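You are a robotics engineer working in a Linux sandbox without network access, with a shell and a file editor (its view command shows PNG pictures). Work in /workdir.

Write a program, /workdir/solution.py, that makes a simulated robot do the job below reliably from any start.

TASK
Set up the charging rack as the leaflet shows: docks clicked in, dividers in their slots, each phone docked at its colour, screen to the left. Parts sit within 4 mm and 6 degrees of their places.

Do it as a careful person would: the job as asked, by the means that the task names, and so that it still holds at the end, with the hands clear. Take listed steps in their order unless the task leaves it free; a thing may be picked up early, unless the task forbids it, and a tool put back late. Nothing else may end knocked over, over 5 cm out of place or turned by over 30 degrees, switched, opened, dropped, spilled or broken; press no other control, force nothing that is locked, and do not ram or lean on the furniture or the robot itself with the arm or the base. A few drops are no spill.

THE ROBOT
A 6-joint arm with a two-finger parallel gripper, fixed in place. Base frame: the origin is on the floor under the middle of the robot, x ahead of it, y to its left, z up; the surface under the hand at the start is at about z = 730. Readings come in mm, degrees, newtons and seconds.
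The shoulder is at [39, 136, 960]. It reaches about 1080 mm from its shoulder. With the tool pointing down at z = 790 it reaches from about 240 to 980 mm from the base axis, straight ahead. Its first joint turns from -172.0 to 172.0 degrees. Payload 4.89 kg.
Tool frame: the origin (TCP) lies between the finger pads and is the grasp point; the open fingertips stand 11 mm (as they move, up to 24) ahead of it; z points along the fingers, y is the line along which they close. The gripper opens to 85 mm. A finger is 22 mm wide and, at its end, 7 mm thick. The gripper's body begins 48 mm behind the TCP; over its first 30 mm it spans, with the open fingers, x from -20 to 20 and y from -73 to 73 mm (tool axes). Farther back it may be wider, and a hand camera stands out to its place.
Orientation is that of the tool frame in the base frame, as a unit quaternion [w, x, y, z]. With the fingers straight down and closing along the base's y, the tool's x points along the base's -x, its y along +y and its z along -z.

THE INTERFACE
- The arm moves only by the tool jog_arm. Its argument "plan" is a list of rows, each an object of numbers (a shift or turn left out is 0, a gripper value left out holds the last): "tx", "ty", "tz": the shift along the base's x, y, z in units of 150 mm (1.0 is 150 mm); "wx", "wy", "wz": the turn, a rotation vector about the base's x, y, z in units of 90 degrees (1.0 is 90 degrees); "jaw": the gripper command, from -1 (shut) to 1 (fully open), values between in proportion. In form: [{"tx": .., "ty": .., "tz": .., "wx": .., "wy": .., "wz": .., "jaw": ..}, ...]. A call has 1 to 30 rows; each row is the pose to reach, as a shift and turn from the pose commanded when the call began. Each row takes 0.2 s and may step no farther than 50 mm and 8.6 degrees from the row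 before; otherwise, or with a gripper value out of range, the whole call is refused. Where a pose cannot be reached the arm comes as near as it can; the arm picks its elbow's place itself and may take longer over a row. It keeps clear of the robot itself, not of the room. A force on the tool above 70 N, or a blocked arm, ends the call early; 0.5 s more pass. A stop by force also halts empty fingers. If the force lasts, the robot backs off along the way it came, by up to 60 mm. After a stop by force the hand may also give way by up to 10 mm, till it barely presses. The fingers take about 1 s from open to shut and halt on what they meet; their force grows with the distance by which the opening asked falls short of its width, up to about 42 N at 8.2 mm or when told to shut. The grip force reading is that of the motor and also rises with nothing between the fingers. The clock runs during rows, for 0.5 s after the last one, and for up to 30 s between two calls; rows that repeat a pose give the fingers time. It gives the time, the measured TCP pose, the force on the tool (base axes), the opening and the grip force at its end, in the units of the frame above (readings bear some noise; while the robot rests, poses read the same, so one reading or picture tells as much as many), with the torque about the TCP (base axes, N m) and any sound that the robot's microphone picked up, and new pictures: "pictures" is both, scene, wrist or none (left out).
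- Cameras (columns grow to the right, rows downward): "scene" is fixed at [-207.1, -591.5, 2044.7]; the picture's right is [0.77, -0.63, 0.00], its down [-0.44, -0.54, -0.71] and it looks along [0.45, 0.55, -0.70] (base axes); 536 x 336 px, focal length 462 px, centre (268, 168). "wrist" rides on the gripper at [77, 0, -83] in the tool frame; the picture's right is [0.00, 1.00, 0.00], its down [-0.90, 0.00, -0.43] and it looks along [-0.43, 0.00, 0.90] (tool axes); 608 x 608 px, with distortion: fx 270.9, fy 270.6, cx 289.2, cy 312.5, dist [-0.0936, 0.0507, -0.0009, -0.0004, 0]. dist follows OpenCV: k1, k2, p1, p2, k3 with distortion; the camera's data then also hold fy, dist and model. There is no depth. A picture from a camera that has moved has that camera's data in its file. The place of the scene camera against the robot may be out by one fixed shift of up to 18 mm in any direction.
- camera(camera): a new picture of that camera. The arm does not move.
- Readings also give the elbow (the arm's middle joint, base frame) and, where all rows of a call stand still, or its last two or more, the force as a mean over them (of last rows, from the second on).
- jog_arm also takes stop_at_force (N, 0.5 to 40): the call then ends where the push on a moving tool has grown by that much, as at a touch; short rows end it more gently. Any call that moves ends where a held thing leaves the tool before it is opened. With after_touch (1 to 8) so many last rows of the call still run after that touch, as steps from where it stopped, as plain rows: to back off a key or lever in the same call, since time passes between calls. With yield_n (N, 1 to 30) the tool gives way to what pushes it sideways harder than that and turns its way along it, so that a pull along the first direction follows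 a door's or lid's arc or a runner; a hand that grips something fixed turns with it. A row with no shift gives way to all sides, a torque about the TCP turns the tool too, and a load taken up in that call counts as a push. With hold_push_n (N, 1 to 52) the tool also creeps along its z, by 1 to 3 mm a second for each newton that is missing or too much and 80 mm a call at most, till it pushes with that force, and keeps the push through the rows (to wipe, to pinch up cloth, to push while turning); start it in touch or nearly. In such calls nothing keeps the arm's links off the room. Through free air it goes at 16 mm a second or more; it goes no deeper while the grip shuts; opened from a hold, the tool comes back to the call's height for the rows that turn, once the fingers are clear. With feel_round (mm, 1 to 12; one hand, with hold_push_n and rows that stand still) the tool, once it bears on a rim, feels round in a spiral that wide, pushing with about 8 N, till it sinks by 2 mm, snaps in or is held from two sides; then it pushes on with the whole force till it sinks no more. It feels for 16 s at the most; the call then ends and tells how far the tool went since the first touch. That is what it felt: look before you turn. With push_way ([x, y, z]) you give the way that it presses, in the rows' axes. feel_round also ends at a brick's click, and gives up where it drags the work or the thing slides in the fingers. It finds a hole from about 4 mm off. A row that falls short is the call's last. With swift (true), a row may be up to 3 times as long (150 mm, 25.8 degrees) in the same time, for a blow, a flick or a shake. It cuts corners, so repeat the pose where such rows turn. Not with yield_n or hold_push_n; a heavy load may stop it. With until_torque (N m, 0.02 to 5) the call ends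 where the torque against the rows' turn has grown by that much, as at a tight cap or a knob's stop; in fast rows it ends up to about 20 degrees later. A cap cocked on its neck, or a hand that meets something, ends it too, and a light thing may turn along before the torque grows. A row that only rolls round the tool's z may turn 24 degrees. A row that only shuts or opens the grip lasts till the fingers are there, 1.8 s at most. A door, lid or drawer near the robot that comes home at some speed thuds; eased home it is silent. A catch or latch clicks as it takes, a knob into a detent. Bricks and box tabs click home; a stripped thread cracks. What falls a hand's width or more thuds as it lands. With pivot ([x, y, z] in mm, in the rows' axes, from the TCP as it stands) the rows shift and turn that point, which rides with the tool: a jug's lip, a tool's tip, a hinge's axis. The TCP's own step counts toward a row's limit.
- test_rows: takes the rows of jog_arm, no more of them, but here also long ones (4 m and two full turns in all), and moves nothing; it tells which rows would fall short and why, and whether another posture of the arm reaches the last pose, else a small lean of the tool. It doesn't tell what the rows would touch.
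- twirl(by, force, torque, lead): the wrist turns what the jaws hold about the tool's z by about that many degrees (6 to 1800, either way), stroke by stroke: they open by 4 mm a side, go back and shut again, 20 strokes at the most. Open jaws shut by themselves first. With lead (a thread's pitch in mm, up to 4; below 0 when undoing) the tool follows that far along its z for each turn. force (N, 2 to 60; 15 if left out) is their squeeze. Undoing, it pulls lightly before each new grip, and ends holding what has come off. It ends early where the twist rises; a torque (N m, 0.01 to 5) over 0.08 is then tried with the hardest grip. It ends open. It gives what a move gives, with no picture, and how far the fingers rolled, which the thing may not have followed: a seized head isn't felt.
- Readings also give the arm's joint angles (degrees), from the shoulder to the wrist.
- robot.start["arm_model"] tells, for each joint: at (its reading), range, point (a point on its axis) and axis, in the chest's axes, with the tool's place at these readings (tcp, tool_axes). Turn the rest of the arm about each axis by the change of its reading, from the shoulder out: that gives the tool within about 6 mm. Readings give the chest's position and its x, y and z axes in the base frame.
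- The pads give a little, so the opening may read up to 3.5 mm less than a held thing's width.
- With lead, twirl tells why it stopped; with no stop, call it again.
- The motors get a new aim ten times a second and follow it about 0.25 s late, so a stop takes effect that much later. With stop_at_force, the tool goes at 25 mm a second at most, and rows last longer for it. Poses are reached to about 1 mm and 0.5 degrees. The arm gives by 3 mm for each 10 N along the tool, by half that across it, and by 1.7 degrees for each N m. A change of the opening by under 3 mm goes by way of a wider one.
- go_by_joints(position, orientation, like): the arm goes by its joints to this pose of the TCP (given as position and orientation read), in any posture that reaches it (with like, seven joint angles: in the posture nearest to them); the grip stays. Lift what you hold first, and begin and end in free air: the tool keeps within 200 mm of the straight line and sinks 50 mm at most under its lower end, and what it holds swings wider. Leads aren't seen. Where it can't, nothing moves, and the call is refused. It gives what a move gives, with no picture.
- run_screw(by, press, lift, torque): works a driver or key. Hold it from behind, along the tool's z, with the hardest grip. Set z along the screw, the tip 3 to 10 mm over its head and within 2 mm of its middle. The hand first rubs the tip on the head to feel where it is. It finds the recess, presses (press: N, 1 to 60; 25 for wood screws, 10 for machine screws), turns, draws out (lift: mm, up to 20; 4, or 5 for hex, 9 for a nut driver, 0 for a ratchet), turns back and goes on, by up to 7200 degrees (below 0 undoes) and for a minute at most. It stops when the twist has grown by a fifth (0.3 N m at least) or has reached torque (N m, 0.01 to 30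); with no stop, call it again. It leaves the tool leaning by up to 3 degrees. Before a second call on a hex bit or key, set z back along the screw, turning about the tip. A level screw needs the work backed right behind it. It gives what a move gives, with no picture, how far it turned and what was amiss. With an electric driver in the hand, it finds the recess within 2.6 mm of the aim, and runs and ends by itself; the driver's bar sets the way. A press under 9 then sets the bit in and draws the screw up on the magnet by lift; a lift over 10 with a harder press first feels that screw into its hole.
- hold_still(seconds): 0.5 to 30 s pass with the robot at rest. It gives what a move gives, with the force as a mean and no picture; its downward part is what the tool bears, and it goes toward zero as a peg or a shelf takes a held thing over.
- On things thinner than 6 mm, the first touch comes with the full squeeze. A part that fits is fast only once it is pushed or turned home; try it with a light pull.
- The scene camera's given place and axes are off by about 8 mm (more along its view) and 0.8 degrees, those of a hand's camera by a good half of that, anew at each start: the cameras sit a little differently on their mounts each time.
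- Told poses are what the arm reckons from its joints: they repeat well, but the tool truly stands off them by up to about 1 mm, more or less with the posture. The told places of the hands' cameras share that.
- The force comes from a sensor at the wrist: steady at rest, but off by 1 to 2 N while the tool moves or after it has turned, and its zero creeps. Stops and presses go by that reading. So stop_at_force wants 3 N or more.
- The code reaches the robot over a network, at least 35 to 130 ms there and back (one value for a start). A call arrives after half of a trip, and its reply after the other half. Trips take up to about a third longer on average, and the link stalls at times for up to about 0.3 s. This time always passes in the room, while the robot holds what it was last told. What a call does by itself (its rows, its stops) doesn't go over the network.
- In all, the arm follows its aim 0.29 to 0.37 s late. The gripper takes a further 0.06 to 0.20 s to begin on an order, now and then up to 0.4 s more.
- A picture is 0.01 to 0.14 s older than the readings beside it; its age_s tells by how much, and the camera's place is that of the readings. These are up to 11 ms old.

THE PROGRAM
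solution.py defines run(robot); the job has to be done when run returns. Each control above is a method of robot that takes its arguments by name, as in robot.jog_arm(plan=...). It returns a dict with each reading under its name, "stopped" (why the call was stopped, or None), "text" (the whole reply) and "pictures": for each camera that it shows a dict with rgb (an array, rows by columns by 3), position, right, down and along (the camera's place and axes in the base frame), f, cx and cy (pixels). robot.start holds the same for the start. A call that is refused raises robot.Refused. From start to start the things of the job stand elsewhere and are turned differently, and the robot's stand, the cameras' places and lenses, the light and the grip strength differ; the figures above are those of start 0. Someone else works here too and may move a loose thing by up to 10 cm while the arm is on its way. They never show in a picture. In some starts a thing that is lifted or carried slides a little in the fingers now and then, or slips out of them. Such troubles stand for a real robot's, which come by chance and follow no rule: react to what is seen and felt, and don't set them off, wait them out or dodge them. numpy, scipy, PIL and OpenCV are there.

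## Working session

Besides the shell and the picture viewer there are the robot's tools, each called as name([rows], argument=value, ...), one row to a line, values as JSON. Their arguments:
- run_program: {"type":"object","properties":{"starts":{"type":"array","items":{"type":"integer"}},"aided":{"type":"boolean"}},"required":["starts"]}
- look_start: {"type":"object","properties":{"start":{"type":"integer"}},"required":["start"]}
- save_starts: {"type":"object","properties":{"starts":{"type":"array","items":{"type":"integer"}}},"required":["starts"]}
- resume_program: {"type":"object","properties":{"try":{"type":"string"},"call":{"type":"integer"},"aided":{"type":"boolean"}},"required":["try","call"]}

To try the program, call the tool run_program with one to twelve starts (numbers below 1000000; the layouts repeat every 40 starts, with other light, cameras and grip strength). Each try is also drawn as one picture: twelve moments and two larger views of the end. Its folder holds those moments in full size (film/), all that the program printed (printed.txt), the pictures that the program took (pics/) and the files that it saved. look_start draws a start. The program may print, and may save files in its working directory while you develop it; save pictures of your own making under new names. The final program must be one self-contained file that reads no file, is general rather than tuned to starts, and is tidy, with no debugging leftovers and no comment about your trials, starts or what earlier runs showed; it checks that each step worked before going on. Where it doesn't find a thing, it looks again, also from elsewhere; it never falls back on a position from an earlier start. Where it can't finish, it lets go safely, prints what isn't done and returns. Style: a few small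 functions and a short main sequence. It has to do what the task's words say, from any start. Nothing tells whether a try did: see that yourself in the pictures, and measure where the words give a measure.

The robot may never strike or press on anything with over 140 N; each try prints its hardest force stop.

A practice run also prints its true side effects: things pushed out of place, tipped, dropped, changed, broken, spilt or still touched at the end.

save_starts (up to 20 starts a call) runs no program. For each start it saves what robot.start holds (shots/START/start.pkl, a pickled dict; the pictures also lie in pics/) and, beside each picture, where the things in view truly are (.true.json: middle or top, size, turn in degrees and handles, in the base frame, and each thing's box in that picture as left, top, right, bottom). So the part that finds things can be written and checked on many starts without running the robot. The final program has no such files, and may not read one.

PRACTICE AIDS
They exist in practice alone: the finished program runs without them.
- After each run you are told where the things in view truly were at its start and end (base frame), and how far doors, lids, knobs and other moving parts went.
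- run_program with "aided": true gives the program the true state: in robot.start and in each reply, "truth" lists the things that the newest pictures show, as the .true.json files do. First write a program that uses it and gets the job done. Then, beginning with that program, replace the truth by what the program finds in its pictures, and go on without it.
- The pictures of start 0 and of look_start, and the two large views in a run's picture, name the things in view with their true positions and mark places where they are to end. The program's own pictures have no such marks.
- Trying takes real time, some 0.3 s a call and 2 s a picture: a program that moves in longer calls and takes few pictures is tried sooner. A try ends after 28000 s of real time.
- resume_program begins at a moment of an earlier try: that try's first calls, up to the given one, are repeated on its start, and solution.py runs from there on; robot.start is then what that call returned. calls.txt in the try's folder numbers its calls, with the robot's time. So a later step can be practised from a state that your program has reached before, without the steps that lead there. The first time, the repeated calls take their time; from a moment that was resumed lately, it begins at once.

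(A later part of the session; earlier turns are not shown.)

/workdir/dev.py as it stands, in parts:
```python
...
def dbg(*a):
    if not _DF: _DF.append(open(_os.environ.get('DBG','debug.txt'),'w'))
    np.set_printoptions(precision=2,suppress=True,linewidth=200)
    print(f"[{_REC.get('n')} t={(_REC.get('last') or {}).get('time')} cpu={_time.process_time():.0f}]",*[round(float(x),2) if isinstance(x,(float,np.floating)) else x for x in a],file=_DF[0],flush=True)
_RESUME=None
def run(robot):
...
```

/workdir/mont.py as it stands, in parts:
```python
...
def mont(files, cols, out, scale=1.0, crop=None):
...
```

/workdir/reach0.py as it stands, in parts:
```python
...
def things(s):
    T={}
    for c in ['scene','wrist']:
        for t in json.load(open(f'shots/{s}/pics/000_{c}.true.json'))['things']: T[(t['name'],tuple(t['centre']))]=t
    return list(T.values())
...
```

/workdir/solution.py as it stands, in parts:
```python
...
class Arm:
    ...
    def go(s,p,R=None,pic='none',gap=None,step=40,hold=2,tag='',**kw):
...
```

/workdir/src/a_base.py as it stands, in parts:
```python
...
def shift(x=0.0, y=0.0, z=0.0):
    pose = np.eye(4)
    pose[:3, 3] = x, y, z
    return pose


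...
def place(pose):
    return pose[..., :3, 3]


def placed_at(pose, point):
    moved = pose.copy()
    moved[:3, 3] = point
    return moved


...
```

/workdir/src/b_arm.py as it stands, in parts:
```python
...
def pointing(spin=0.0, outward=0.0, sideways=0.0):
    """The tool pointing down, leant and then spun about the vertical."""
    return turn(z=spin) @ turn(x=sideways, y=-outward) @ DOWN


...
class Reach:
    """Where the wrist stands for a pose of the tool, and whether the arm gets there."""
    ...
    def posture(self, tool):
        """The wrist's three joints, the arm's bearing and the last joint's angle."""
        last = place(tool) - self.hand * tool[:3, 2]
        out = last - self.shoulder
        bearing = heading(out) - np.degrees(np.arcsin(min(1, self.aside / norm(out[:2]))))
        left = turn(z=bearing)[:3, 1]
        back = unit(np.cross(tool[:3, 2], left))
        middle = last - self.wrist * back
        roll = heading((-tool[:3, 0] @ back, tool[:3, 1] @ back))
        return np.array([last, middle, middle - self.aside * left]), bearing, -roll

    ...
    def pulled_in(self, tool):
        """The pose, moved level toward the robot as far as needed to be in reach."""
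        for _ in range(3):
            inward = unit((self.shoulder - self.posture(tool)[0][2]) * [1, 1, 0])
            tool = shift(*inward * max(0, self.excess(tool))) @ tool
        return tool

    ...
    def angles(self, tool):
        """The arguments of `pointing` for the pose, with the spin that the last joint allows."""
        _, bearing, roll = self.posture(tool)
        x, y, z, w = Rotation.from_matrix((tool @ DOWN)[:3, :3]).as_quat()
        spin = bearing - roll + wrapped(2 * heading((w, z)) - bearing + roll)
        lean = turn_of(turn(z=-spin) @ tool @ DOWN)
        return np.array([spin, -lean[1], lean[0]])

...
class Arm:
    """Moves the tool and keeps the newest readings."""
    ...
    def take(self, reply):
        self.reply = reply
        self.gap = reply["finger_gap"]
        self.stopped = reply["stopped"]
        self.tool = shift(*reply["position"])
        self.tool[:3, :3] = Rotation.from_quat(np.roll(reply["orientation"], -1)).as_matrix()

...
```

```bash
cd /workdir; cat geo0.py; cat ba0.py; cat mont.py; cat exp_head.py; cat reach0.py
```

```text
import numpy as np, cv2, pickle
from scipy.spatial.transform import Rotation as Rot
from scipy.optimize import least_squares
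from scipy import ndimage as ndi
class View:
    def __init__(s,pic):
        s.rgb=pic['rgb']; s.C=np.array(pic['position'],float)
        R=np.array([pic['right'],pic['down'],pic['along']],float); u,_,vt=np.linalg.svd(R); s.R=u@vt
        s.f=np.array([pic['f'],pic.get('fy',pic['f'])]); s.c=np.array([pic['cx'],pic['cy']]); s.d=np.array(pic.get('dist',np.zeros(5)),float)
    def proj(s,P,m=np.zeros(10)):
        Q=(P-s.C)@s.R.T
        Q=(Q-m[:3])@Rot.from_rotvec(m[3:6]).as_matrix()
        x,y=Q[...,0]/Q[...,2],Q[...,1]/Q[...,2]
        k1,k2,p1,p2,k3=s.d; r=x*x+y*y; g=1+(k1+m[7])*r+k2*r*r+k3*r**3
        return np.stack([x*g+2*p1*x*y+p2*(r+2*x*x), y*g+p1*(r+2*y*y)+2*p2*x*y],-1)*s.f*(1+m[6])+s.c+m[8:10]
def ortho(v,x0,x1,y0,y1,z,res,m=np.zeros(10)):
    X,Y=np.meshgrid(np.arange(x1,x0,-res),np.arange(y1,y0,-res),indexing='ij')
    uv=v.proj(np.stack([X,Y,np.full_like(X,z)],-1),m).astype(np.float32)
    return cv2.remap(v.rgb,uv[...,0],uv[...,1],cv2.INTER_CUBIC)
from geo0 import *
L=pickle.load(open('runs/005_start0/log.pkl','rb'))
V=[View(l['pictures']['wrist']) for l in L]
def rect(cx,cy,lx,ly,nx,ny):
    P=[];N=[]
    for s in (-1,1):
        for t in np.linspace(-1,1,nx)*(lx/2-2) if nx>1 else [0]: P.append([cx+t,cy+s*ly/2,0]);N.append([0,s,0])
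        for t in np.linspace(-1,1,ny)*(ly/2-2) if ny>1 else [0]: P.append([cx+s*lx/2,cy+t,0]);N.append([s,0,0])
    return P,N
def model(g):
    pitch,sw,sl,tw,tl,lw,lh,lx,W,Ln,ox,tx=g
    P=[];N=[];K=[]
    for k in range(7):
        p,n=rect(0,(k-3)*pitch,sl,sw,8,1);P+=p;N+=n;K+=[0]*len(p)
    for k in range(6):
        p,n=rect(tx,(k-2.5)*pitch,tl,tw,3,1);P+=p;N+=n;K+=[0]*len(p)
        p,n=rect(lx,(k-2.5)*pitch,lh,lw,2,4);P+=p;N+=n;K+=[1]*len(p)
    p,n=rect(ox,0,W,Ln,5,12);P+=p;N+=n;K+=[2]*len(p)
    return np.array(P,float),np.array(N,float),np.array(K)
def world(P,x): return P@Rot.from_euler('z',x[3]).as_matrix().T+x[:3]
def search(v,P,N,K,m,rng):
    uv=v.proj(P,m); T=np.cross(N,[0,0,1]); t=v.proj(P+T*.5,m)-uv; t/=np.linalg.norm(t,axis=1)[:,None]
    n=np.stack([t[:,1],-t[:,0]],1); n*=np.sign(((v.proj(P+N*.5,m)-uv)*n).sum(1))[:,None]
    s=np.arange(-rng,rng+.01,.25)
    pts=uv[:,None,None]+n[:,None,None]*s[None,:,None,None]+t[:,None,None]*np.array([-1,0,1.])[None,None,:,None]
    im=v.rgb.astype(np.float32)
    pr=np.stack([ndi.map_coordinates(im[...,c],[pts[...,1],pts[...,0]],order=1).mean(2) for c in range(3)],-1)
    g=ndi.gaussian_filter1d(pr,3,axis=1,order=1,mode='nearest')*4
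    sc=np.where((K==0)[:,None],g.mean(2),np.linalg.norm(g,axis=2)/1.73)
    i=np.clip(sc.argmax(1),1,len(s)-2); r=np.arange(len(P))
    a,b,c=sc[r,i-1],sc[r,i],sc[r,i+1]
    off=s[i]+.25*np.clip(.5*(a-c)/np.minimum(a-2*b+c,-1e-6),-1,1)
    Q=(P-v.C)@v.R.T
    ok=(b>6)&(uv[:,0]>8)&(uv[:,0]<600)&(uv[:,1]>8)&((uv[:,1]<345)|((uv[:,1]<490)&(abs(uv[:,0]-290)<85)))&(Q[:,2]>20)&(abs(off)<rng-.5)&(np.hypot(Q[:,0],Q[:,1])<1.7*Q[:,2])
    return ok,uv+n*off[:,None],n
# initial per-view offsets by ortho template match
g0=np.array([50,4.4,70.4,5,12.4,30,13,-45.5,98,330,-5.5,0.])
use=[0,1,2,3,4,5,6,7,8,12,13,14]
def init(v,m):
    o=ortho(v,480,700,60,500,754,1.0,m).astype(np.float32).mean(2)
    P,N,K=model(g0); best=None
    gy,gx=np.gradient(ndi.gaussian_filter(o,1))
    sel=K==0
    for dx in range(-14,15):
        for dy in range(-14,15):
            Q=P[sel]+[577+dx,264+dy,0]
            i=np.round(700-Q[:,0]).astype(int); j=np.round(500-Q[:,1]).astype(int)
            sc=np.clip(-gy[i,j]*N[sel,0]-gx[i,j]*N[sel,1],-10,10).sum()
            if best is None or sc>best[0]: best=(sc,dx,dy)
    return np.array([577+best[1],264+best[2],754,0.])
x=np.array([577,264,754,0.]); m=np.zeros(10); g=g0.copy()
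for it,(rng,free,us) in enumerate([(4,6,use[:6]),(4,6,use[:6]),(3,6,use),(2.5,6,use),(2,6,use),(2,7,use),(2,10,use)]):
    P,N,K=model(g); obs=[]
    for k in us:
        xx=init(V[k],m) if it==0 else x
        ok,uv,n=search(V[k],world(P,xx),N@Rot.from_euler('z',xx[3]).as_matrix().T,K,m,rng); obs.append((k,ok,uv,n))
    def un(p):
        mm=np.zeros(10); mm[:free]=p[4:4+free]
        return p[:4],mm,(p[4+free:] if it>1 else g)
    def res(p,split=False):
        x,mm,gg=un(p); P=world(model(gg)[0],x)
        r=[((V[k].proj(P[ok],mm)-uv[ok])*n[ok]).sum(1) for k,ok,uv,n in obs]
        return r if split else np.concatenate(r)
    r=least_squares(res,np.r_[x,m[:free],g if it>1 else []],loss='soft_l1',f_scale=.3,x_scale='jac')
    x,m,g=un(r.x)
    np.set_printoptions(precision=2,suppress=True,linewidth=150)
    print(x[:3],np.degrees(x[3]),m[:3],np.degrees(m[3:6]),m[6:8]*100,m[8:],'\n  ',g,'\n  ',np.array([np.median(abs(q)) for q in res(r.x,1)]))
import sys, cv2, numpy as np
def mont(files, cols, out, scale=1.0, crop=None):
    ims=[]
    for f in files:
        im=cv2.imread(f) if isinstance(f,str) else f
        if crop: im=im[crop[1]:crop[3],crop[0]:crop[2]]
        ims.append(cv2.resize(im,None,fx=scale,fy=scale,interpolation=cv2.INTER_CUBIC if scale>1 else cv2.INTER_AREA))
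    h=max(i.shape[0] for i in ims); w=max(i.shape[1] for i in ims)
    rows=(len(ims)+cols-1)//cols
    M=np.zeros((rows*h,cols*w,3),np.uint8)
    for k,i in enumerate(ims):
        M[(k//cols)*h:(k//cols)*h+i.shape[0],(k%cols)*w:(k%cols)*w+i.shape[1]]=i
    cv2.imwrite(out,M)
if __name__=='__main__':
    mont(sys.argv[4:],int(sys.argv[2]),sys.argv[1],float(sys.argv[3]))
import numpy as np, pickle, os
from scipy.spatial.transform import Rotation as Rot
DOWN = np.array([[-1,0,0],[0,1,0],[0,0,-1.]])
LOG=[]
np.set_printoptions(precision=1,suppress=True,linewidth=160)
class Arm:
    def __init__(s, robot):
        s.r=robot; s.take(robot.start,'start')
    def take(s,l,tag):
        s.last=l; s.p=np.array(l['position'],float)
        q=l['orientation']; s.R=Rot.from_quat([q[1],q[2],q[3],q[0]]).as_matrix()
        LOG.append(l)
        skip=('time','position','orientation','ft_force','mean force','torque','finger_gap','grasp_force','joint','elbow','chest','pictures')
        ex=[x for x in l['text'].split('\n') if not x.startswith(skip)]
        e=Rot.from_matrix(s.R@DOWN.T).as_euler('ZYX',degrees=True)
        print(len(LOG)-1,tag,l['time'],s.p,e,'F',l['ft_force'],'T',l['torque'],'gap',l['finger_gap'],l['grasp_force'],ex or '')
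    def go(s,p,R=None,pic='none',gap=None,step=40,hold=2,tag='',**kw):
        R=s.R if R is None else R
        d=np.array(p,float)-s.p; w=Rot.from_matrix(R@s.R.T).as_rotvec(degrees=True)
        n=int(max(np.linalg.norm(d)/step,np.linalg.norm(w)/8))+1
        rows=[]
        for k in range(1,n+1):
            t=k/n
            rows.append(dict(tx=d[0]*t/150,ty=d[1]*t/150,tz=d[2]*t/150,wx=w[0]*t/90,wy=w[1]*t/90,wz=w[2]*t/90))
            if gap is not None: rows[-1]['jaw']=gap/42.5-1
        rows+= [rows[-1]]*hold
        s.take(s.r.jog_arm(plan=rows,pictures=pic,**kw),tag)
    def by(s,dz,tag='by',pic='none',n=1,dx=0,dy=0,**kw):
        s.take(s.r.jog_arm(plan=[dict(tz=dz/150*k/n,tx=dx/150*k/n,ty=dy/150*k/n) for k in range(1,n+1)],pictures=pic,**kw),tag)
    def grip(s,gap,pic='none'):
        s.take(s.r.jog_arm(plan=[dict(jaw=gap/42.5-1)],pictures=pic),'grip')
def ori(yaw=0,pitch=0):
    return Rot.from_euler('z',yaw,degrees=True).as_matrix()@Rot.from_euler('y',-pitch,degrees=True).as_matrix()@DOWN
import json,pickle,numpy as np
from scipy.spatial.transform import Rotation as Rot
np.set_printoptions(precision=1,suppress=True,linewidth=160)
def things(s):
    T={}
    for c in ['scene','wrist']:
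        for t in json.load(open(f'shots/{s}/pics/000_{c}.true.json'))['things']: T[(t['name'],tuple(t['centre']))]=t
    return list(T.values())
def stretch(p,z):
    W=p-242*z-np.array([60,0,960.]); r=np.hypot(*W[:2]); a=np.arctan2(W[1],W[0])-np.arcsin(134.5/r)
    n=np.array([-np.sin(a),np.cos(a),0]); o=np.cross(z,n); o/=np.linalg.norm(o)
    return np.linalg.norm(W-134.5*n-100*o)
if __name__=='__main__':
  for s in (0,1,2):
    m=pickle.load(open(f'shots/{s}/start.pkl','rb'))['arm_model']; P=np.array(m['point']);A=np.array(m['axis'])
    n=A[1]; f=lambda v:np.linalg.norm(v-n*(v@n))
    print(f(P[3]-P[1]),f(P[4]-P[3]),(P[6]-P[0])@n,f(P[6]-P[4]),(np.array(m['tcp'])-P[5])@A[6],(P[6]-P[5])@A[5],m['range'])
  for s in range(40):
    out=[]
    for t in things(s):
        c=np.array(t['centre'],float); c[2]=t['foot_top_z'][1]
        if stretch(c,np.array([0,0,-1.]))>805:
            res=[]
            for yaw in (t['yaw'],t['yaw']+90):
                ax=np.array([np.cos(np.radians(yaw)),np.sin(np.radians(yaw)),0]); need=None
                for tilt in sorted(range(-60,61,2),key=abs):
                    if stretch(c,Rot.from_rotvec(ax*np.radians(tilt)).apply([0,0,-1.]))<808: need=tilt;break
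                res.append(need)
            out.append(f"{t['name'][-11:]} {c[:2]} y{t['yaw']} t{t['tilt']} str{stretch(c,np.array([0,0,-1.])):.0f} {res}")
    if out: print(s,*out,sep='\n   ')
```

```bash
cd /workdir; python -c "
import pickle,json
s=pickle.load(open('shots/6/start.pkl','rb'))
for k,v in s.items():
    if k=='pictures':
        for c,p in v.items(): print(c,{a:(b if a!='rgb' else b.shape) for a,b in p.items()})
    else: print(k,':',str(v)[:900])
print(json.dumps(json.load(open('shots/6/pics/000_scene.true.json')))[:1500])
"; python -c "
from mont import mont
mont(['/workdir/shots/6/pics/000_scene.png','/workdir/shots/6/pics/000_wrist.png','/workdir/shots/37/pics/000_scene.png','/workdir/shots/37/pics/000_wrist.png'],2,'/workdir/tmp/m.png',1.0)"; ls start0/pics runs/006_start0 runs/006_start0/pics | head -50
```

```text
stopped : None
text : time: 0.0
position: [540.6, 281.2, 985.2]
orientation: [0.001, 0.0, 1.0, 0.001]
ft_force: [0.0, 0.0, 0.0]
torque: [0.0, 0.0, 0.0]
finger_gap: 85.1
grasp_force: 0.1
joint angles: [16.4, 10.6, 0.0, 102.0, 112.7, 90.0, 16.4]
elbow: [132.9, 29.1, 1378.2]
chest position: [0.0, 0.1, 960.0]
chest axes: [[1.0, 0.0, 0.0], [0.0, 1.0, 0.0], [0.0, 0.0, 1.0]]
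time : 0.0
position : [540.6, 281.2, 985.2]
orientation : [0.001, 0.0, 1.0, 0.001]
ft_force : [0.0, 0.0, 0.0]
torque : [0.0, 0.0, 0.0]
finger_gap : 85.1
grasp_force : 0.1
joint angles : [16.4, 10.6, 0.0, 102.0, 112.7, 90.0, 16.4]
elbow : [132.9, 29.1, 1378.2]
chest position : [0.0, 0.1, 960.0]
chest axes : [[1.0, 0.0, 0.0], [0.0, 1.0, 0.0], [0.0, 0.0, 1.0]]
scene {'position': array([ 492. ,  405.4, 1779.4]), 'right': array([-0.7925, -0.6099,  0.    ]), 'down': array([-0.6078,  0.7897, -0.0837]), 'along': array([ 0.0511, -0.0663, -0.9965]), 'f': 291.8, 'cx': 268.0, 'cy': 168.0, 'age_s': 0.026, 'rgb': (336, 536, 3)}
wrist {'position': array([ 464.1,  281.6, 1067.4]), 'right': array([4.0e-04, 1.0e+00, 1.8e-03]), 'down': array([ 0.9022, -0.0012,  0.4314]), 'along': array([ 0.4314,  0.0015, -0.9022]), 'f': 270.9, 'cx': 289.2, 'cy': 312.5, 'fy': 270.6, 'dist': array([-0.0936,  0.0507, -0.0009, -0.0004,  0.    ]), 'model': 'radial', 'age_s': 0.04, 'rgb': (608, 608, 3)}
arm_model : {'at': [16.39, 10.59, 0.0, 102.04, 112.73, 89.96, 16.39], 'range': [[-170.0, 170.0], [-95.0, 112.0], [0.0, 0.0], [2.0, 164.0], [-66.0, 273.0], [-170.0, 170.0], [-175.0, 175.0]], 'point': [[60.0, 0.0, 0.0], [21.1, 132.4, 0.0], [21.1, 132.4, 0.0], [133.0, 28.7, 417.8], [480.1, 130.8, 267.0], [444.3, 252.7, 267.0], [540.4, 281.0, 167.1]], 'axis': [[0.0, 0.0, 1.0], [-0.2821, 0.9594, 0.0], [0.0, 0.0, 0.0], [-0.2821, 0.9594, 0.0], [0.2821, -0.9594, 0.0], [-0.9594, -0.2821, -0.0018], [0.0015, 0.0011, -1.0]], 'slides': [False, False, False, False, False, False, False], 'tcp': [540.6, 281.1, 25.1], 'tool_axes': [[-1.0, 0.0, -0.0015], [0.0, 1.0, 0.0011], [0.0015, 0.0011, -1.0]]}
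{"time_s": 0.0, "things": [{"name": "black divider", "centre": [592.0, 58.0, 766.0], "size": [4.0, 70.0, 62.0], "yaw": -9.0, "tilt": 0, "foot_top_z": [735.0, 797.0], "box": [308, 82, 319, 94]}, {"name": "black divider", "centre": [624.0, 53.0, 766.0], "size": [4.0, 70.0, 62.0], "yaw": -9.0, "tilt": 0, "foot_top_z": [735.0, 797.0], "box": [297, 76, 313, 90]}, {"name": "black divider", "centre": [655.0, 48.0, 766.0], "size": [4.0, 70.0, 62.0], "yaw": -9.0, "tilt": 0, "foot_top_z": [735.0, 797.0], "box": [290, 69, 306, 88]}, {"name": "black divider", "centre": [687.0, 43.0, 766.0], "size": [4.0, 70.0, 62.0], "yaw": -9.0, "tilt": 0, "foot_top_z": [735.0, 797.0], "box": [283, 63, 299, 82]}, {"name": "black divider", "centre": [719.0, 38.0, 766.0], "size": [4.0, 70.0, 62.0], "yaw": -9.0, "tilt": 0, "foot_top_z": [735.0, 797.0], "box": [277, 56, 293, 76]}, {"name": "black divider", "centre": [750.0, 34.0, 766.0], "size": [4.0, 70.0, 62.0], "yaw": -9.0, "tilt": 0, "foot_top_z": [735.0, 797.0], "box": [271, 50, 287, 70]}, {"name": "black divider", "centre": [782.0, 29.0, 766.0], "size": [4.0, 70.0, 62.0], "yaw": -9.0, "tilt": 0, "foot_top_z": [735.0, 797.0], "box": [265, 43, 280, 63]}, {"name": "small red phone", "centre": [661.0, 636.0, 796.0], "size": [9.0, 58.0, 122.0], "yaw": 31.0, "tilt": 0, "foot_top_z": [735.0, 857.0], "box": [179, 203, 194, 224]}, {"name": "small blue phone", "centre": [553.0, 572.0, 796.0], "size": [9.0, 58.0, 122.0], "yaw": 31.0, "tilt": 0, "foot_top_z": [73
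runs/006_start0:
calls.txt
film
film.png
log.pkl
pics
printed.txt
solution.py

runs/006_start0/pics:
000_scene.json
000_scene.png
000_wrist.json
000_wrist.png
001_wrist.json
001_wrist.png
003_wrist.json
003_wrist.png
007_wrist.json
007_wrist.png
010_wrist.json
010_wrist.png
021_wrist.json
021_wrist.png
027_wrist.json
027_wrist.png
029_wrist.json
029_wrist.png
032_wrist.json
032_wrist.png
036_wrist.json
036_wrist.png
039_wrist.json
039_wrist.png
052_wrist.json
052_wrist.png
057_wrist.json
057_wrist.png
058_wrist.json
058_wrist.png
061_wrist.json
061_wrist.png
066_wrist.json
066_wrist.png
068_wrist.json
068_wrist.png
086_wrist.json
086_wrist.png
091_wrist.json
091_wrist.png
```

View /workdir/tmp/m.png

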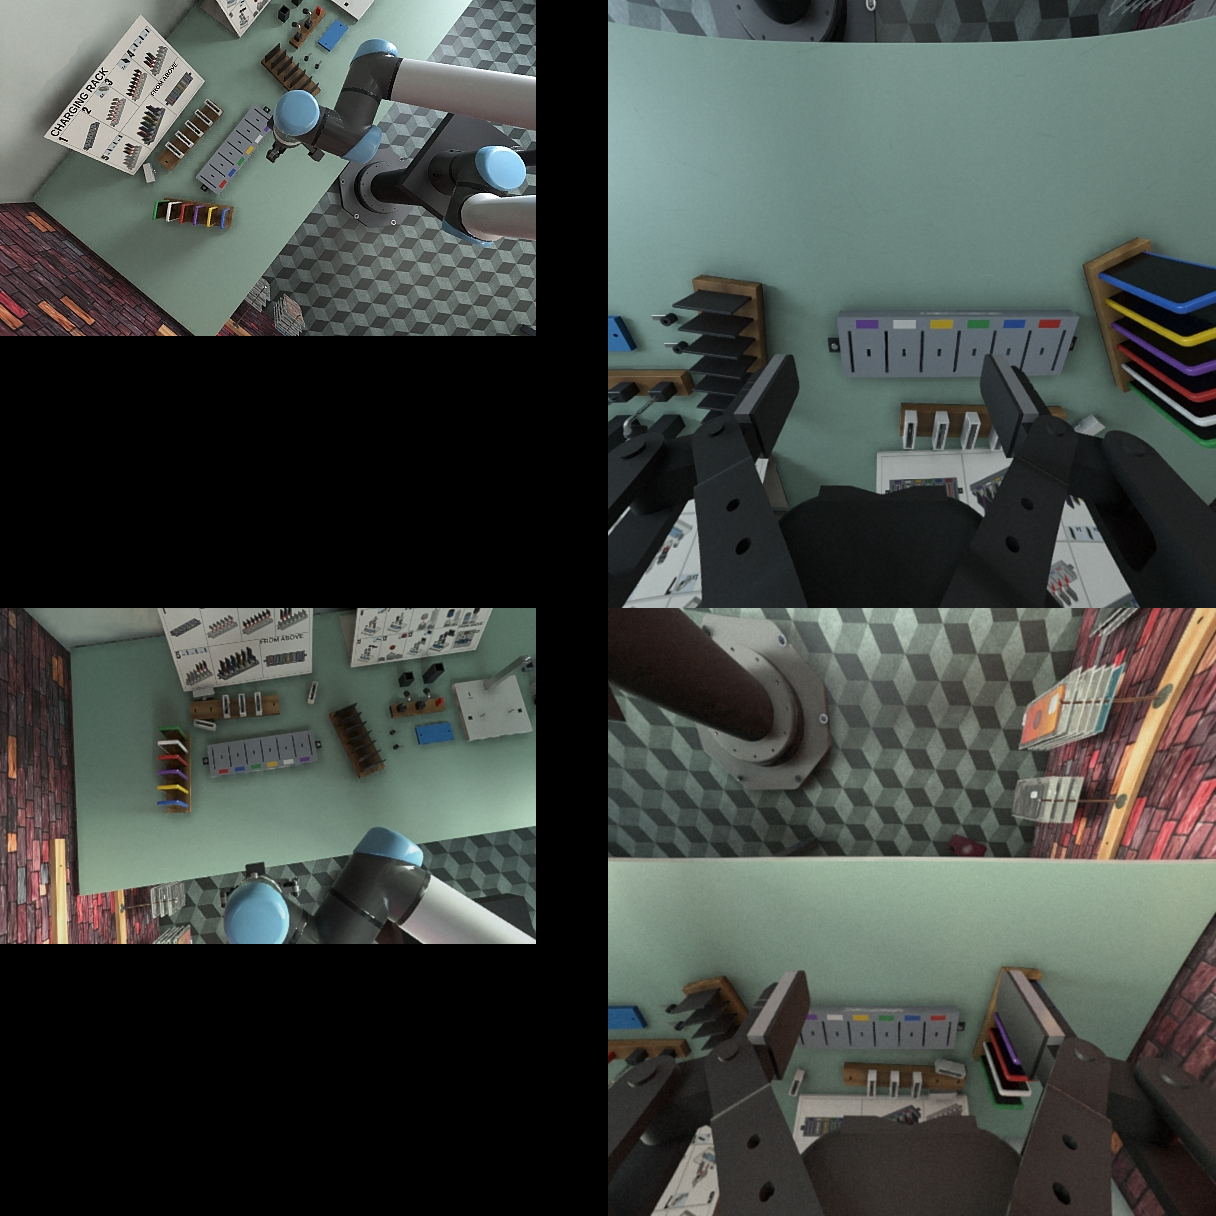

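```bash
cd /workdir; python -c "
import pickle,numpy as np,cv2
from mont import mont
L=pickle.load(open('runs/005_start0/log.pkl','rb'))
from scipy.spatial.transform import Rotation as R
for i,l in enumerate(L):
    q=l['orientation']; r=R.from_quat(np.roll(q,-1)).as_matrix()@np.diag([-1,1,-1])
    print(i,l['position'],R.from_matrix(r).as_euler('ZYX',degrees=True).round(0),l['finger_gap'])
mont([L[i]['pictures']['wrist']['rgb'][...,::-1].copy() for i in (1,3,6,9,10,11)],3,'tmp/m.png',1.0)
"
```

```text
0 [639.9, 290.2, 899.3] [0. 0. 0.] 85.2
1 [620.2, 290.1, 829.9] [0. 0. 0.] 85.2
2 [600.1, 290.4, 860.5] [80. -0.  0.] 85.2
3 [599.7, 290.1, 860.0] [  0. -25.   0.] 85.2
4 [600.1, 290.4, 860.1] [-80.   0.   0.] 85.2
5 [600.4, 290.2, 859.8] [ 0. 20.  0.] 85.2
6 [600.1, 490.4, 899.8] [0. 0. 0.] 85.2
7 [559.5, 529.9, 929.8] [ 60. -10.   0.] 85.2
8 [600.0, 560.1, 929.8] [90.  0. -0.] 85.2
9 [759.8, 560.3, 930.0] [90.  0. -0.] 85.2
10 [639.8, 490.1, 880.6] [90.  0. -0.] 85.2
11 [610.1, 470.1, 800.1] [ 90. -30.  -0.] 85.2
12 [599.5, 300.0, 899.4] [ 0. -0. -0.] 85.2
13 [590.0, 20.3, 899.8] [-90.  -0.  -0.] 85.2
14 [559.9, 20.0, 829.6] [-90.  -0.  -0.] 85.2
```

View /workdir/tmp/m.png

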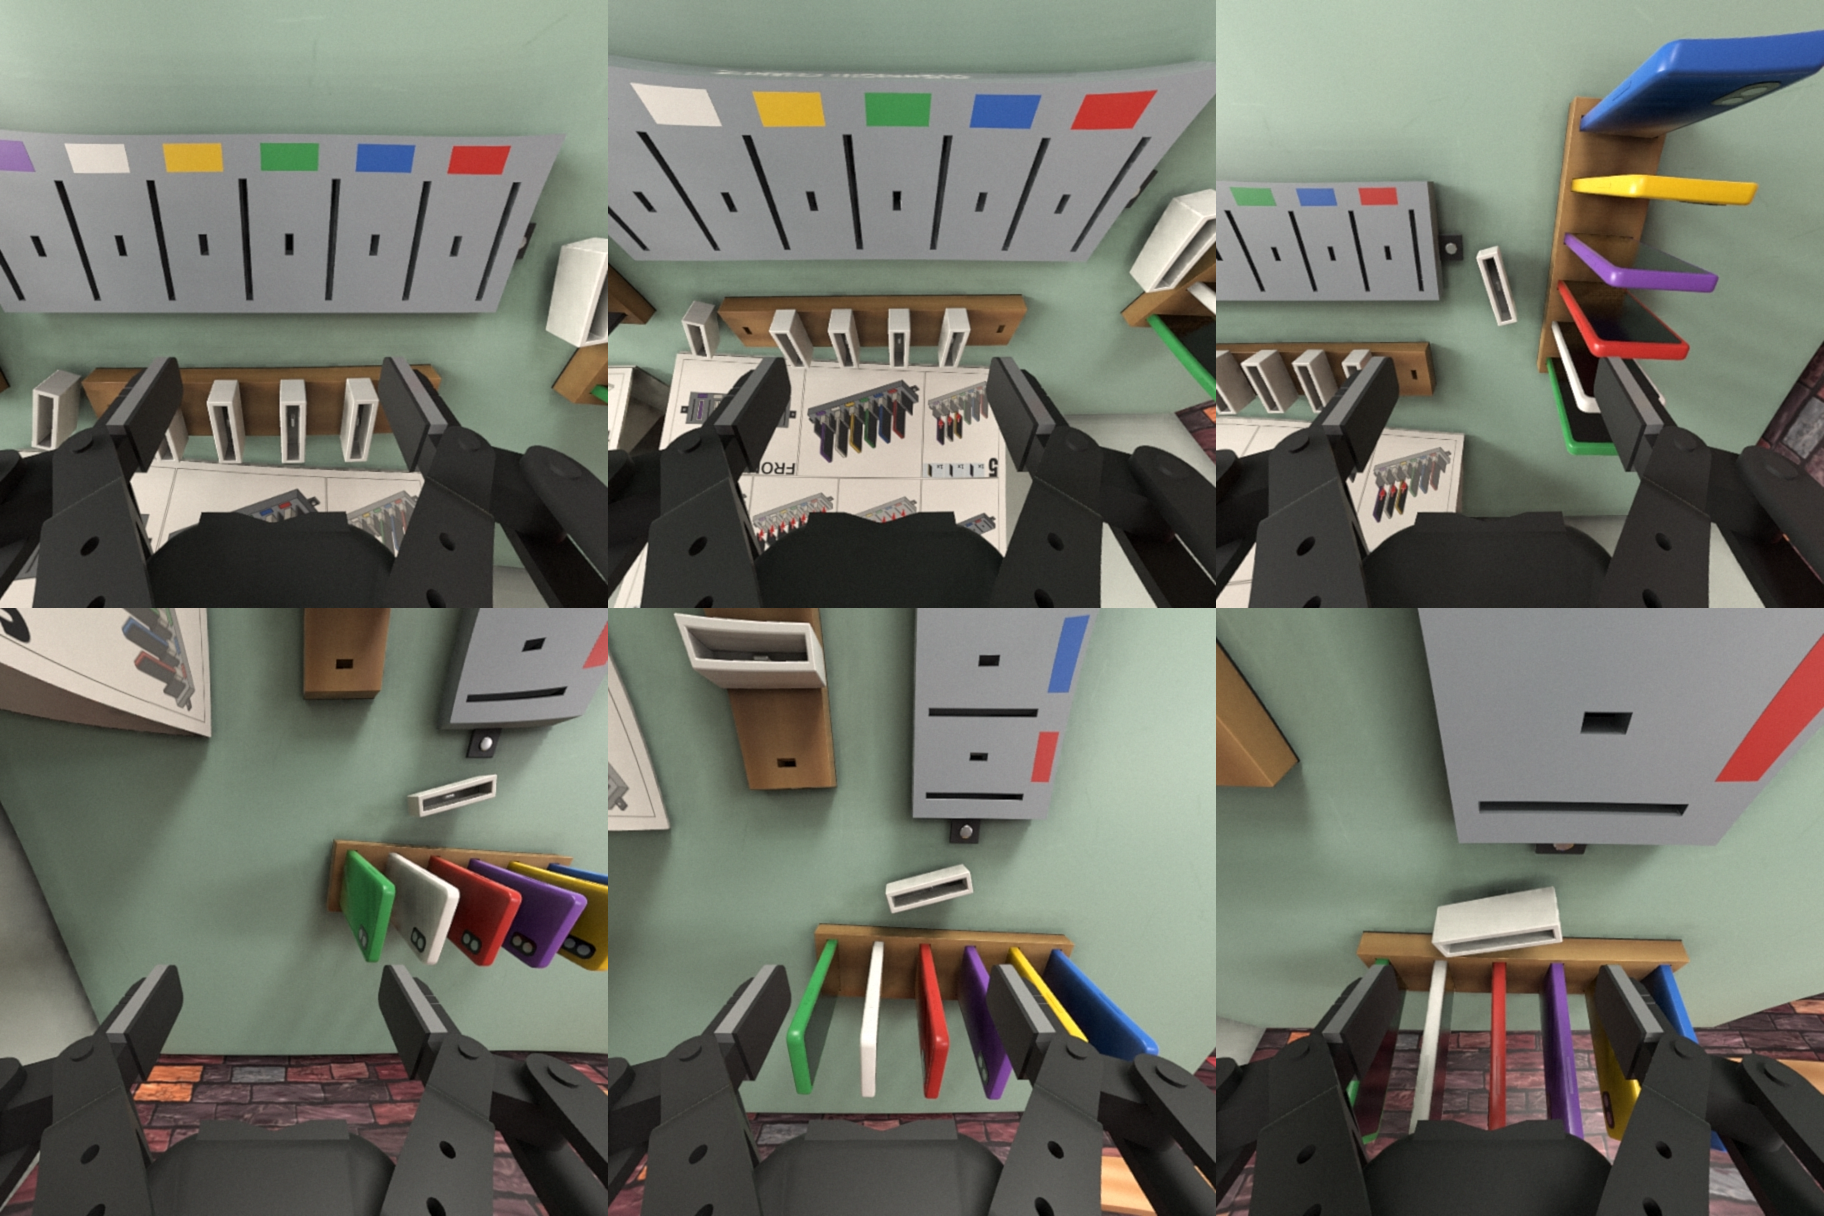

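```bash
cd /workdir; sed -i 's/bearing, -roll$/bearing, roll/' src/b_arm.py; cat > tmp/t1.py <<'E'
import pickle,numpy as np
exec(open('src/a_base.py').read()+open('src/b_arm.py').read())
np.set_printoptions(precision=1,suppress=True,linewidth=160)
L=pickle.load(open('runs/005_start0/log.pkl','rb'))
r=Reach(pickle.load(open('shots/0/start.pkl','rb')))
a=Arm.__new__(Arm)
for l in L[:9]:
    a.take(l); print(l['joint angles'],np.array(r.posture(a.tool)[1:]),r.angles(a.tool))
P=np.array([pickle.load(open(f'shots/{s}/start.pkl','rb'))['position'] for s in range(40)])
print(P.min(0),P.max(0))
for s in range(0,40,4):
    st=pickle.load(open(f'shots/{s}/start.pkl','rb')); print(s,st['position'],st['orientation'],st['joint angles'],st['chest position'])
E
python tmp/t1.py; python - <<'E'
import sys; sys.path.insert(0,'/workdir')
import os; os.chdir('/workdir')
from reach0 import things
for s in range(40):
    T=things(s)
    print(s,[(int(t['centre'][0]),int(t['centre'][1]),int(t['centre'][2]),int(t['yaw']),t['tilt']) for t in T if 'dock' in t['name'] and (t['tilt']>3 or abs(t['centre'][2]-756)>2)])
E
```

```text
[14.6, 27.3, 0.0, 92.6, 119.9, 90.0, 14.6] [14.7 14.7] [-0.  -0.1  0. ]
[15.1, 30.8, 0.0, 99.4, 130.1, 90.0, 15.1] [15.1 15.1] [-0.  -0.1  0. ]
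[15.5, 26.2, 0.0, 101.4, 127.6, 89.8, -64.5] [ 15.6 -64.5] [80.   0.2  0.1]
[18.7, 24.2, 0.0, 117.7, 165.7, 97.6, 16.8] [18.7 16.7] [ 0.4 25.   0. ]
[15.6, 26.2, 0.0, 101.3, 127.6, 90.0, 95.7] [15.7 95.8] [-80.1   0.   -0. ]
[13.8, 34.0, 0.0, 85.3, 99.9, 85.4, 12.9] [13.8 12.8] [  0.1 -19.9   0. ]
[31.6, 37.3, 0.0, 76.1, 113.3, 89.9, 31.5] [31.6 31.5] [ 0.1 -0.2  0. ]
[34.6, 31.5, 0.0, 84.3, 125.0, 85.6, -25.2] [ 34.6 -25.2] [60.1 10.2  0. ]
[36.1, 42.6, 0.0, 62.3, 104.8, 90.1, -53.7] [ 36.2 -53.7] [89.8 -0.2 -0. ]
[ 176.5 -193.9  975.4] [ 631.2  530.5 1079. ]
0 [510.4, 206.1, 1039.3] [-0.001, 0.0, 1.0, 0.0] [8.9, -0.1, 0.0, 105.4, 105.2, 90.0, 8.8] [0.1, -0.1, 959.8]
4 [340.7, 412.5, 1030.4] [0.001, 0.0, 1.0, 0.002] [40.1, 0.6, 0.0, 106.2, 106.9, 89.9, 40.2] [-0.2, 0.1, 959.9]
8 [491.1, 353.3, 1033.9] [0.0, 0.0, 1.0, 0.001] [25.4, 8.5, 0.0, 96.9, 105.5, 90.0, 25.4] [0.3, -0.0, 960.0]
12 [340.5, 344.4, 1024.3] [0.0, 0.0, 1.0, 0.0] [33.3, -6.9, 0.0, 114.0, 107.1, 90.0, 33.3] [0.0, -0.0, 959.9]
16 [586.0, 50.4, 1047.2] [0.0, 0.0, 1.0, -0.001] [-9.2, 4.1, 0.0, 99.9, 104.0, 90.1, -9.1] [0.1, 0.0, 960.0]
20 [423.8, -170.0, 976.0] [0.0, 0.0, 1.0, -0.001] [-44.5, -10.8, 0.0, 124.9, 114.1, 90.0, -44.5] [0.1, -0.0, 959.9]
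24 [287.8, 416.8, 1028.0] [0.0, 0.002, 1.0, 0.0] [45.0, -2.6, 0.0, 109.6, 107.1, 90.0, 45.2] [-0.0, -0.0, 959.9]
28 [302.1, 479.7, 975.4] [0.0, 0.0, 1.0, 0.0] [48.8, 8.6, 0.0, 105.9, 114.5, 90.0, 48.7] [-0.1, -0.1, 960.0]
32 [427.0, 336.2, 1015.2] [0.0, 0.0, 1.0, 0.001] [26.8, 1.2, 0.0, 107.9, 109.1, 89.9, 26.9] [0.1, -0.1, 960.0]
36 [525.9, 193.6, 979.8] [0.001, 0.001, 1.0, 0.0] [7.2, 4.0, 0.0, 110.5, 114.5, 90.0, 7.3] [-0.0, -0.0, 960.0]
0 [(611, 490, 747, -75, 0)]
1 [(621, 437, 747, 83, 0)]
2 [(821, 403, 748, -40, 24)]
3 [(815, 592, 747, -4, 0)]
4 [(798, 502, 747, 129, 0)]
5 []
6 [(861, 621, 739, -120, 90)]
7 [(744, 477, 747, 57, 0)]
8 [(746, 479, 747, 117, 0)]
9 [(707, 494, 747, 70, 0)]
10 [(751, 539, 739, -54, 90)]
11 [(778, 492, 748, 69, 27)]
12 [(682, 537, 747, 101, 0)]
13 [(777, 482, 747, -48, 0)]
14 []
15 [(725, 558, 747, -45, 0)]
16 []
17 [(843, 385, 747, -61, 0)]
18 [(741, 556, 739, -91, 90)]
19 [(882, 445, 747, 127, 0)]
20 [(859, 362, 750, 25, 25)]
21 []
22 [(831, 480, 747, 77, 0)]
23 []
24 [(729, 541, 748, -32, 22)]
25 [(829, 525, 739, 73, 90)]
26 [(775, 476, 747, 145, 0)]
27 [(609, 593, 747, 91, 0)]
28 [(758, 480, 747, 103, 0)]
29 [(725, 537, 747, -123, 0)]
30 [(666, 410, 748, 32, 20)]
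31 [(840, 612, 750, -162, 23)]
32 [(786, 453, 747, -31, 0)]
33 [(764, 425, 751, 89, 26)]
34 [(752, 402, 747, 60, 0)]
35 [(759, 439, 747, -90, 0)]
36 [(696, 564, 748, -159, 20)]
37 [(789, 584, 747, 158, 0), (897, 577, 739, 1, 90)]
38 []
39 [(747, 481, 747, 30, 0)]
```

```bash
cd /workdir; cat > build.py <<'E'
import sys,glob,re
# usage: build.py [final | dev | exp FILE] [resume_log n]
mode=sys.argv[1] if len(sys.argv)>1 else 'dev'
files=sorted(glob.glob('/workdir/src/*.py'))
rest=sys.argv[2:]
if mode=='exp': files=[f for f in files if not f.endswith('z_job.py') or 'withjob' in open(rest[0]).read()]+[rest[0]]; rest=rest[1:]
t=''.join(open(f).read() for f in files)
if mode=='final':
    t=re.sub(r'(?m)^\s*dbg\(.*\)\n','',t) if False else ''.join(l for l in t.splitlines(True) if not l.lstrip().startswith('dbg('))
else:
    d=open('/workdir/dev.py').read()
    if rest: d=d.replace('_RESUME=None',f'_RESUME=({rest[0]!r},{int(rest[1])})')
    t+=d
open('/workdir/solution.py','w').write(t); print(len(t.splitlines()),'lines')
E
cat > exp1.py <<'E'

def View(*a): return None
EYE=np.array([77,0,-82.4])
def looking(target,dist,spin=0,outward=0,sideways=0,aim=5):
    t=pointing(spin,outward,sideways)
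    d=t[:3,:3]@np.array([-np.sin(np.radians(aim)),0,np.cos(np.radians(aim))])
    return placed_at(t,np.array(target)-dist*d-t[:3,:3]@EYE)
def run(robot):
    arm=Arm(robot); T={}
    def look(p,tag):
        p=arm.reach.pulled_in(p)
        if p[2,3]<885: p=shift(z=885-p[2,3])@p
        p=arm.reach.pulled_in(p)
        ok=arm.go(p); r=robot.camera(camera='wrist')
        for t in r.get('truth',[]): T[(t['name'],tuple(t['centre']))]=t
        dbg(tag,ok,place(p),arm.reach.angles(p),place(arm.tool)-place(p))
    for t in robot.start['truth']: T[(t['name'],tuple(t['centre']))]=t
    look(shift(560,280,1080)@pointing(0,15),'over')
    look(looking((720,20,730),330,-20,15),'right')
    look(looking((800,300,730),330,0,20),'mid')
    look(looking((720,580,730),330,30,15),'left')
    ph=np.array([t['centre'] for t in T.values() if 'phone' in t['name']]); dv=np.array([t['centre'] for t in T.values() if 'divider' in t['name']])
    c=(ph.mean(0)+dv.mean(0))/2; c[2]=751
    for s,o,d in ((0,0,230),(85,0,220),(0,30,230),(-85,0,220),(0,-15,230)):
        look(looking(c,d,s,o),'cal')
    look(looking(dv.mean(0),220,-60,10),'div')
    look(looking(ph.mean(0),200,70,10),'ph')
    loose=[t for t in T.values() if 'dock' in t['name'] and (t['tilt']>3 or abs(t['centre'][2]-756)>2)]
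    for t in loose[:1]:
        for s,o in ((10,25),(60,20),(-40,20)): look(looking(t['centre'],220,s,o,aim=15),'loose')
    _pickle.dump(list(T.values()),open('truth.pkl','wb'))
E
python build.py exp exp1.py
```

```text
329 lines
```

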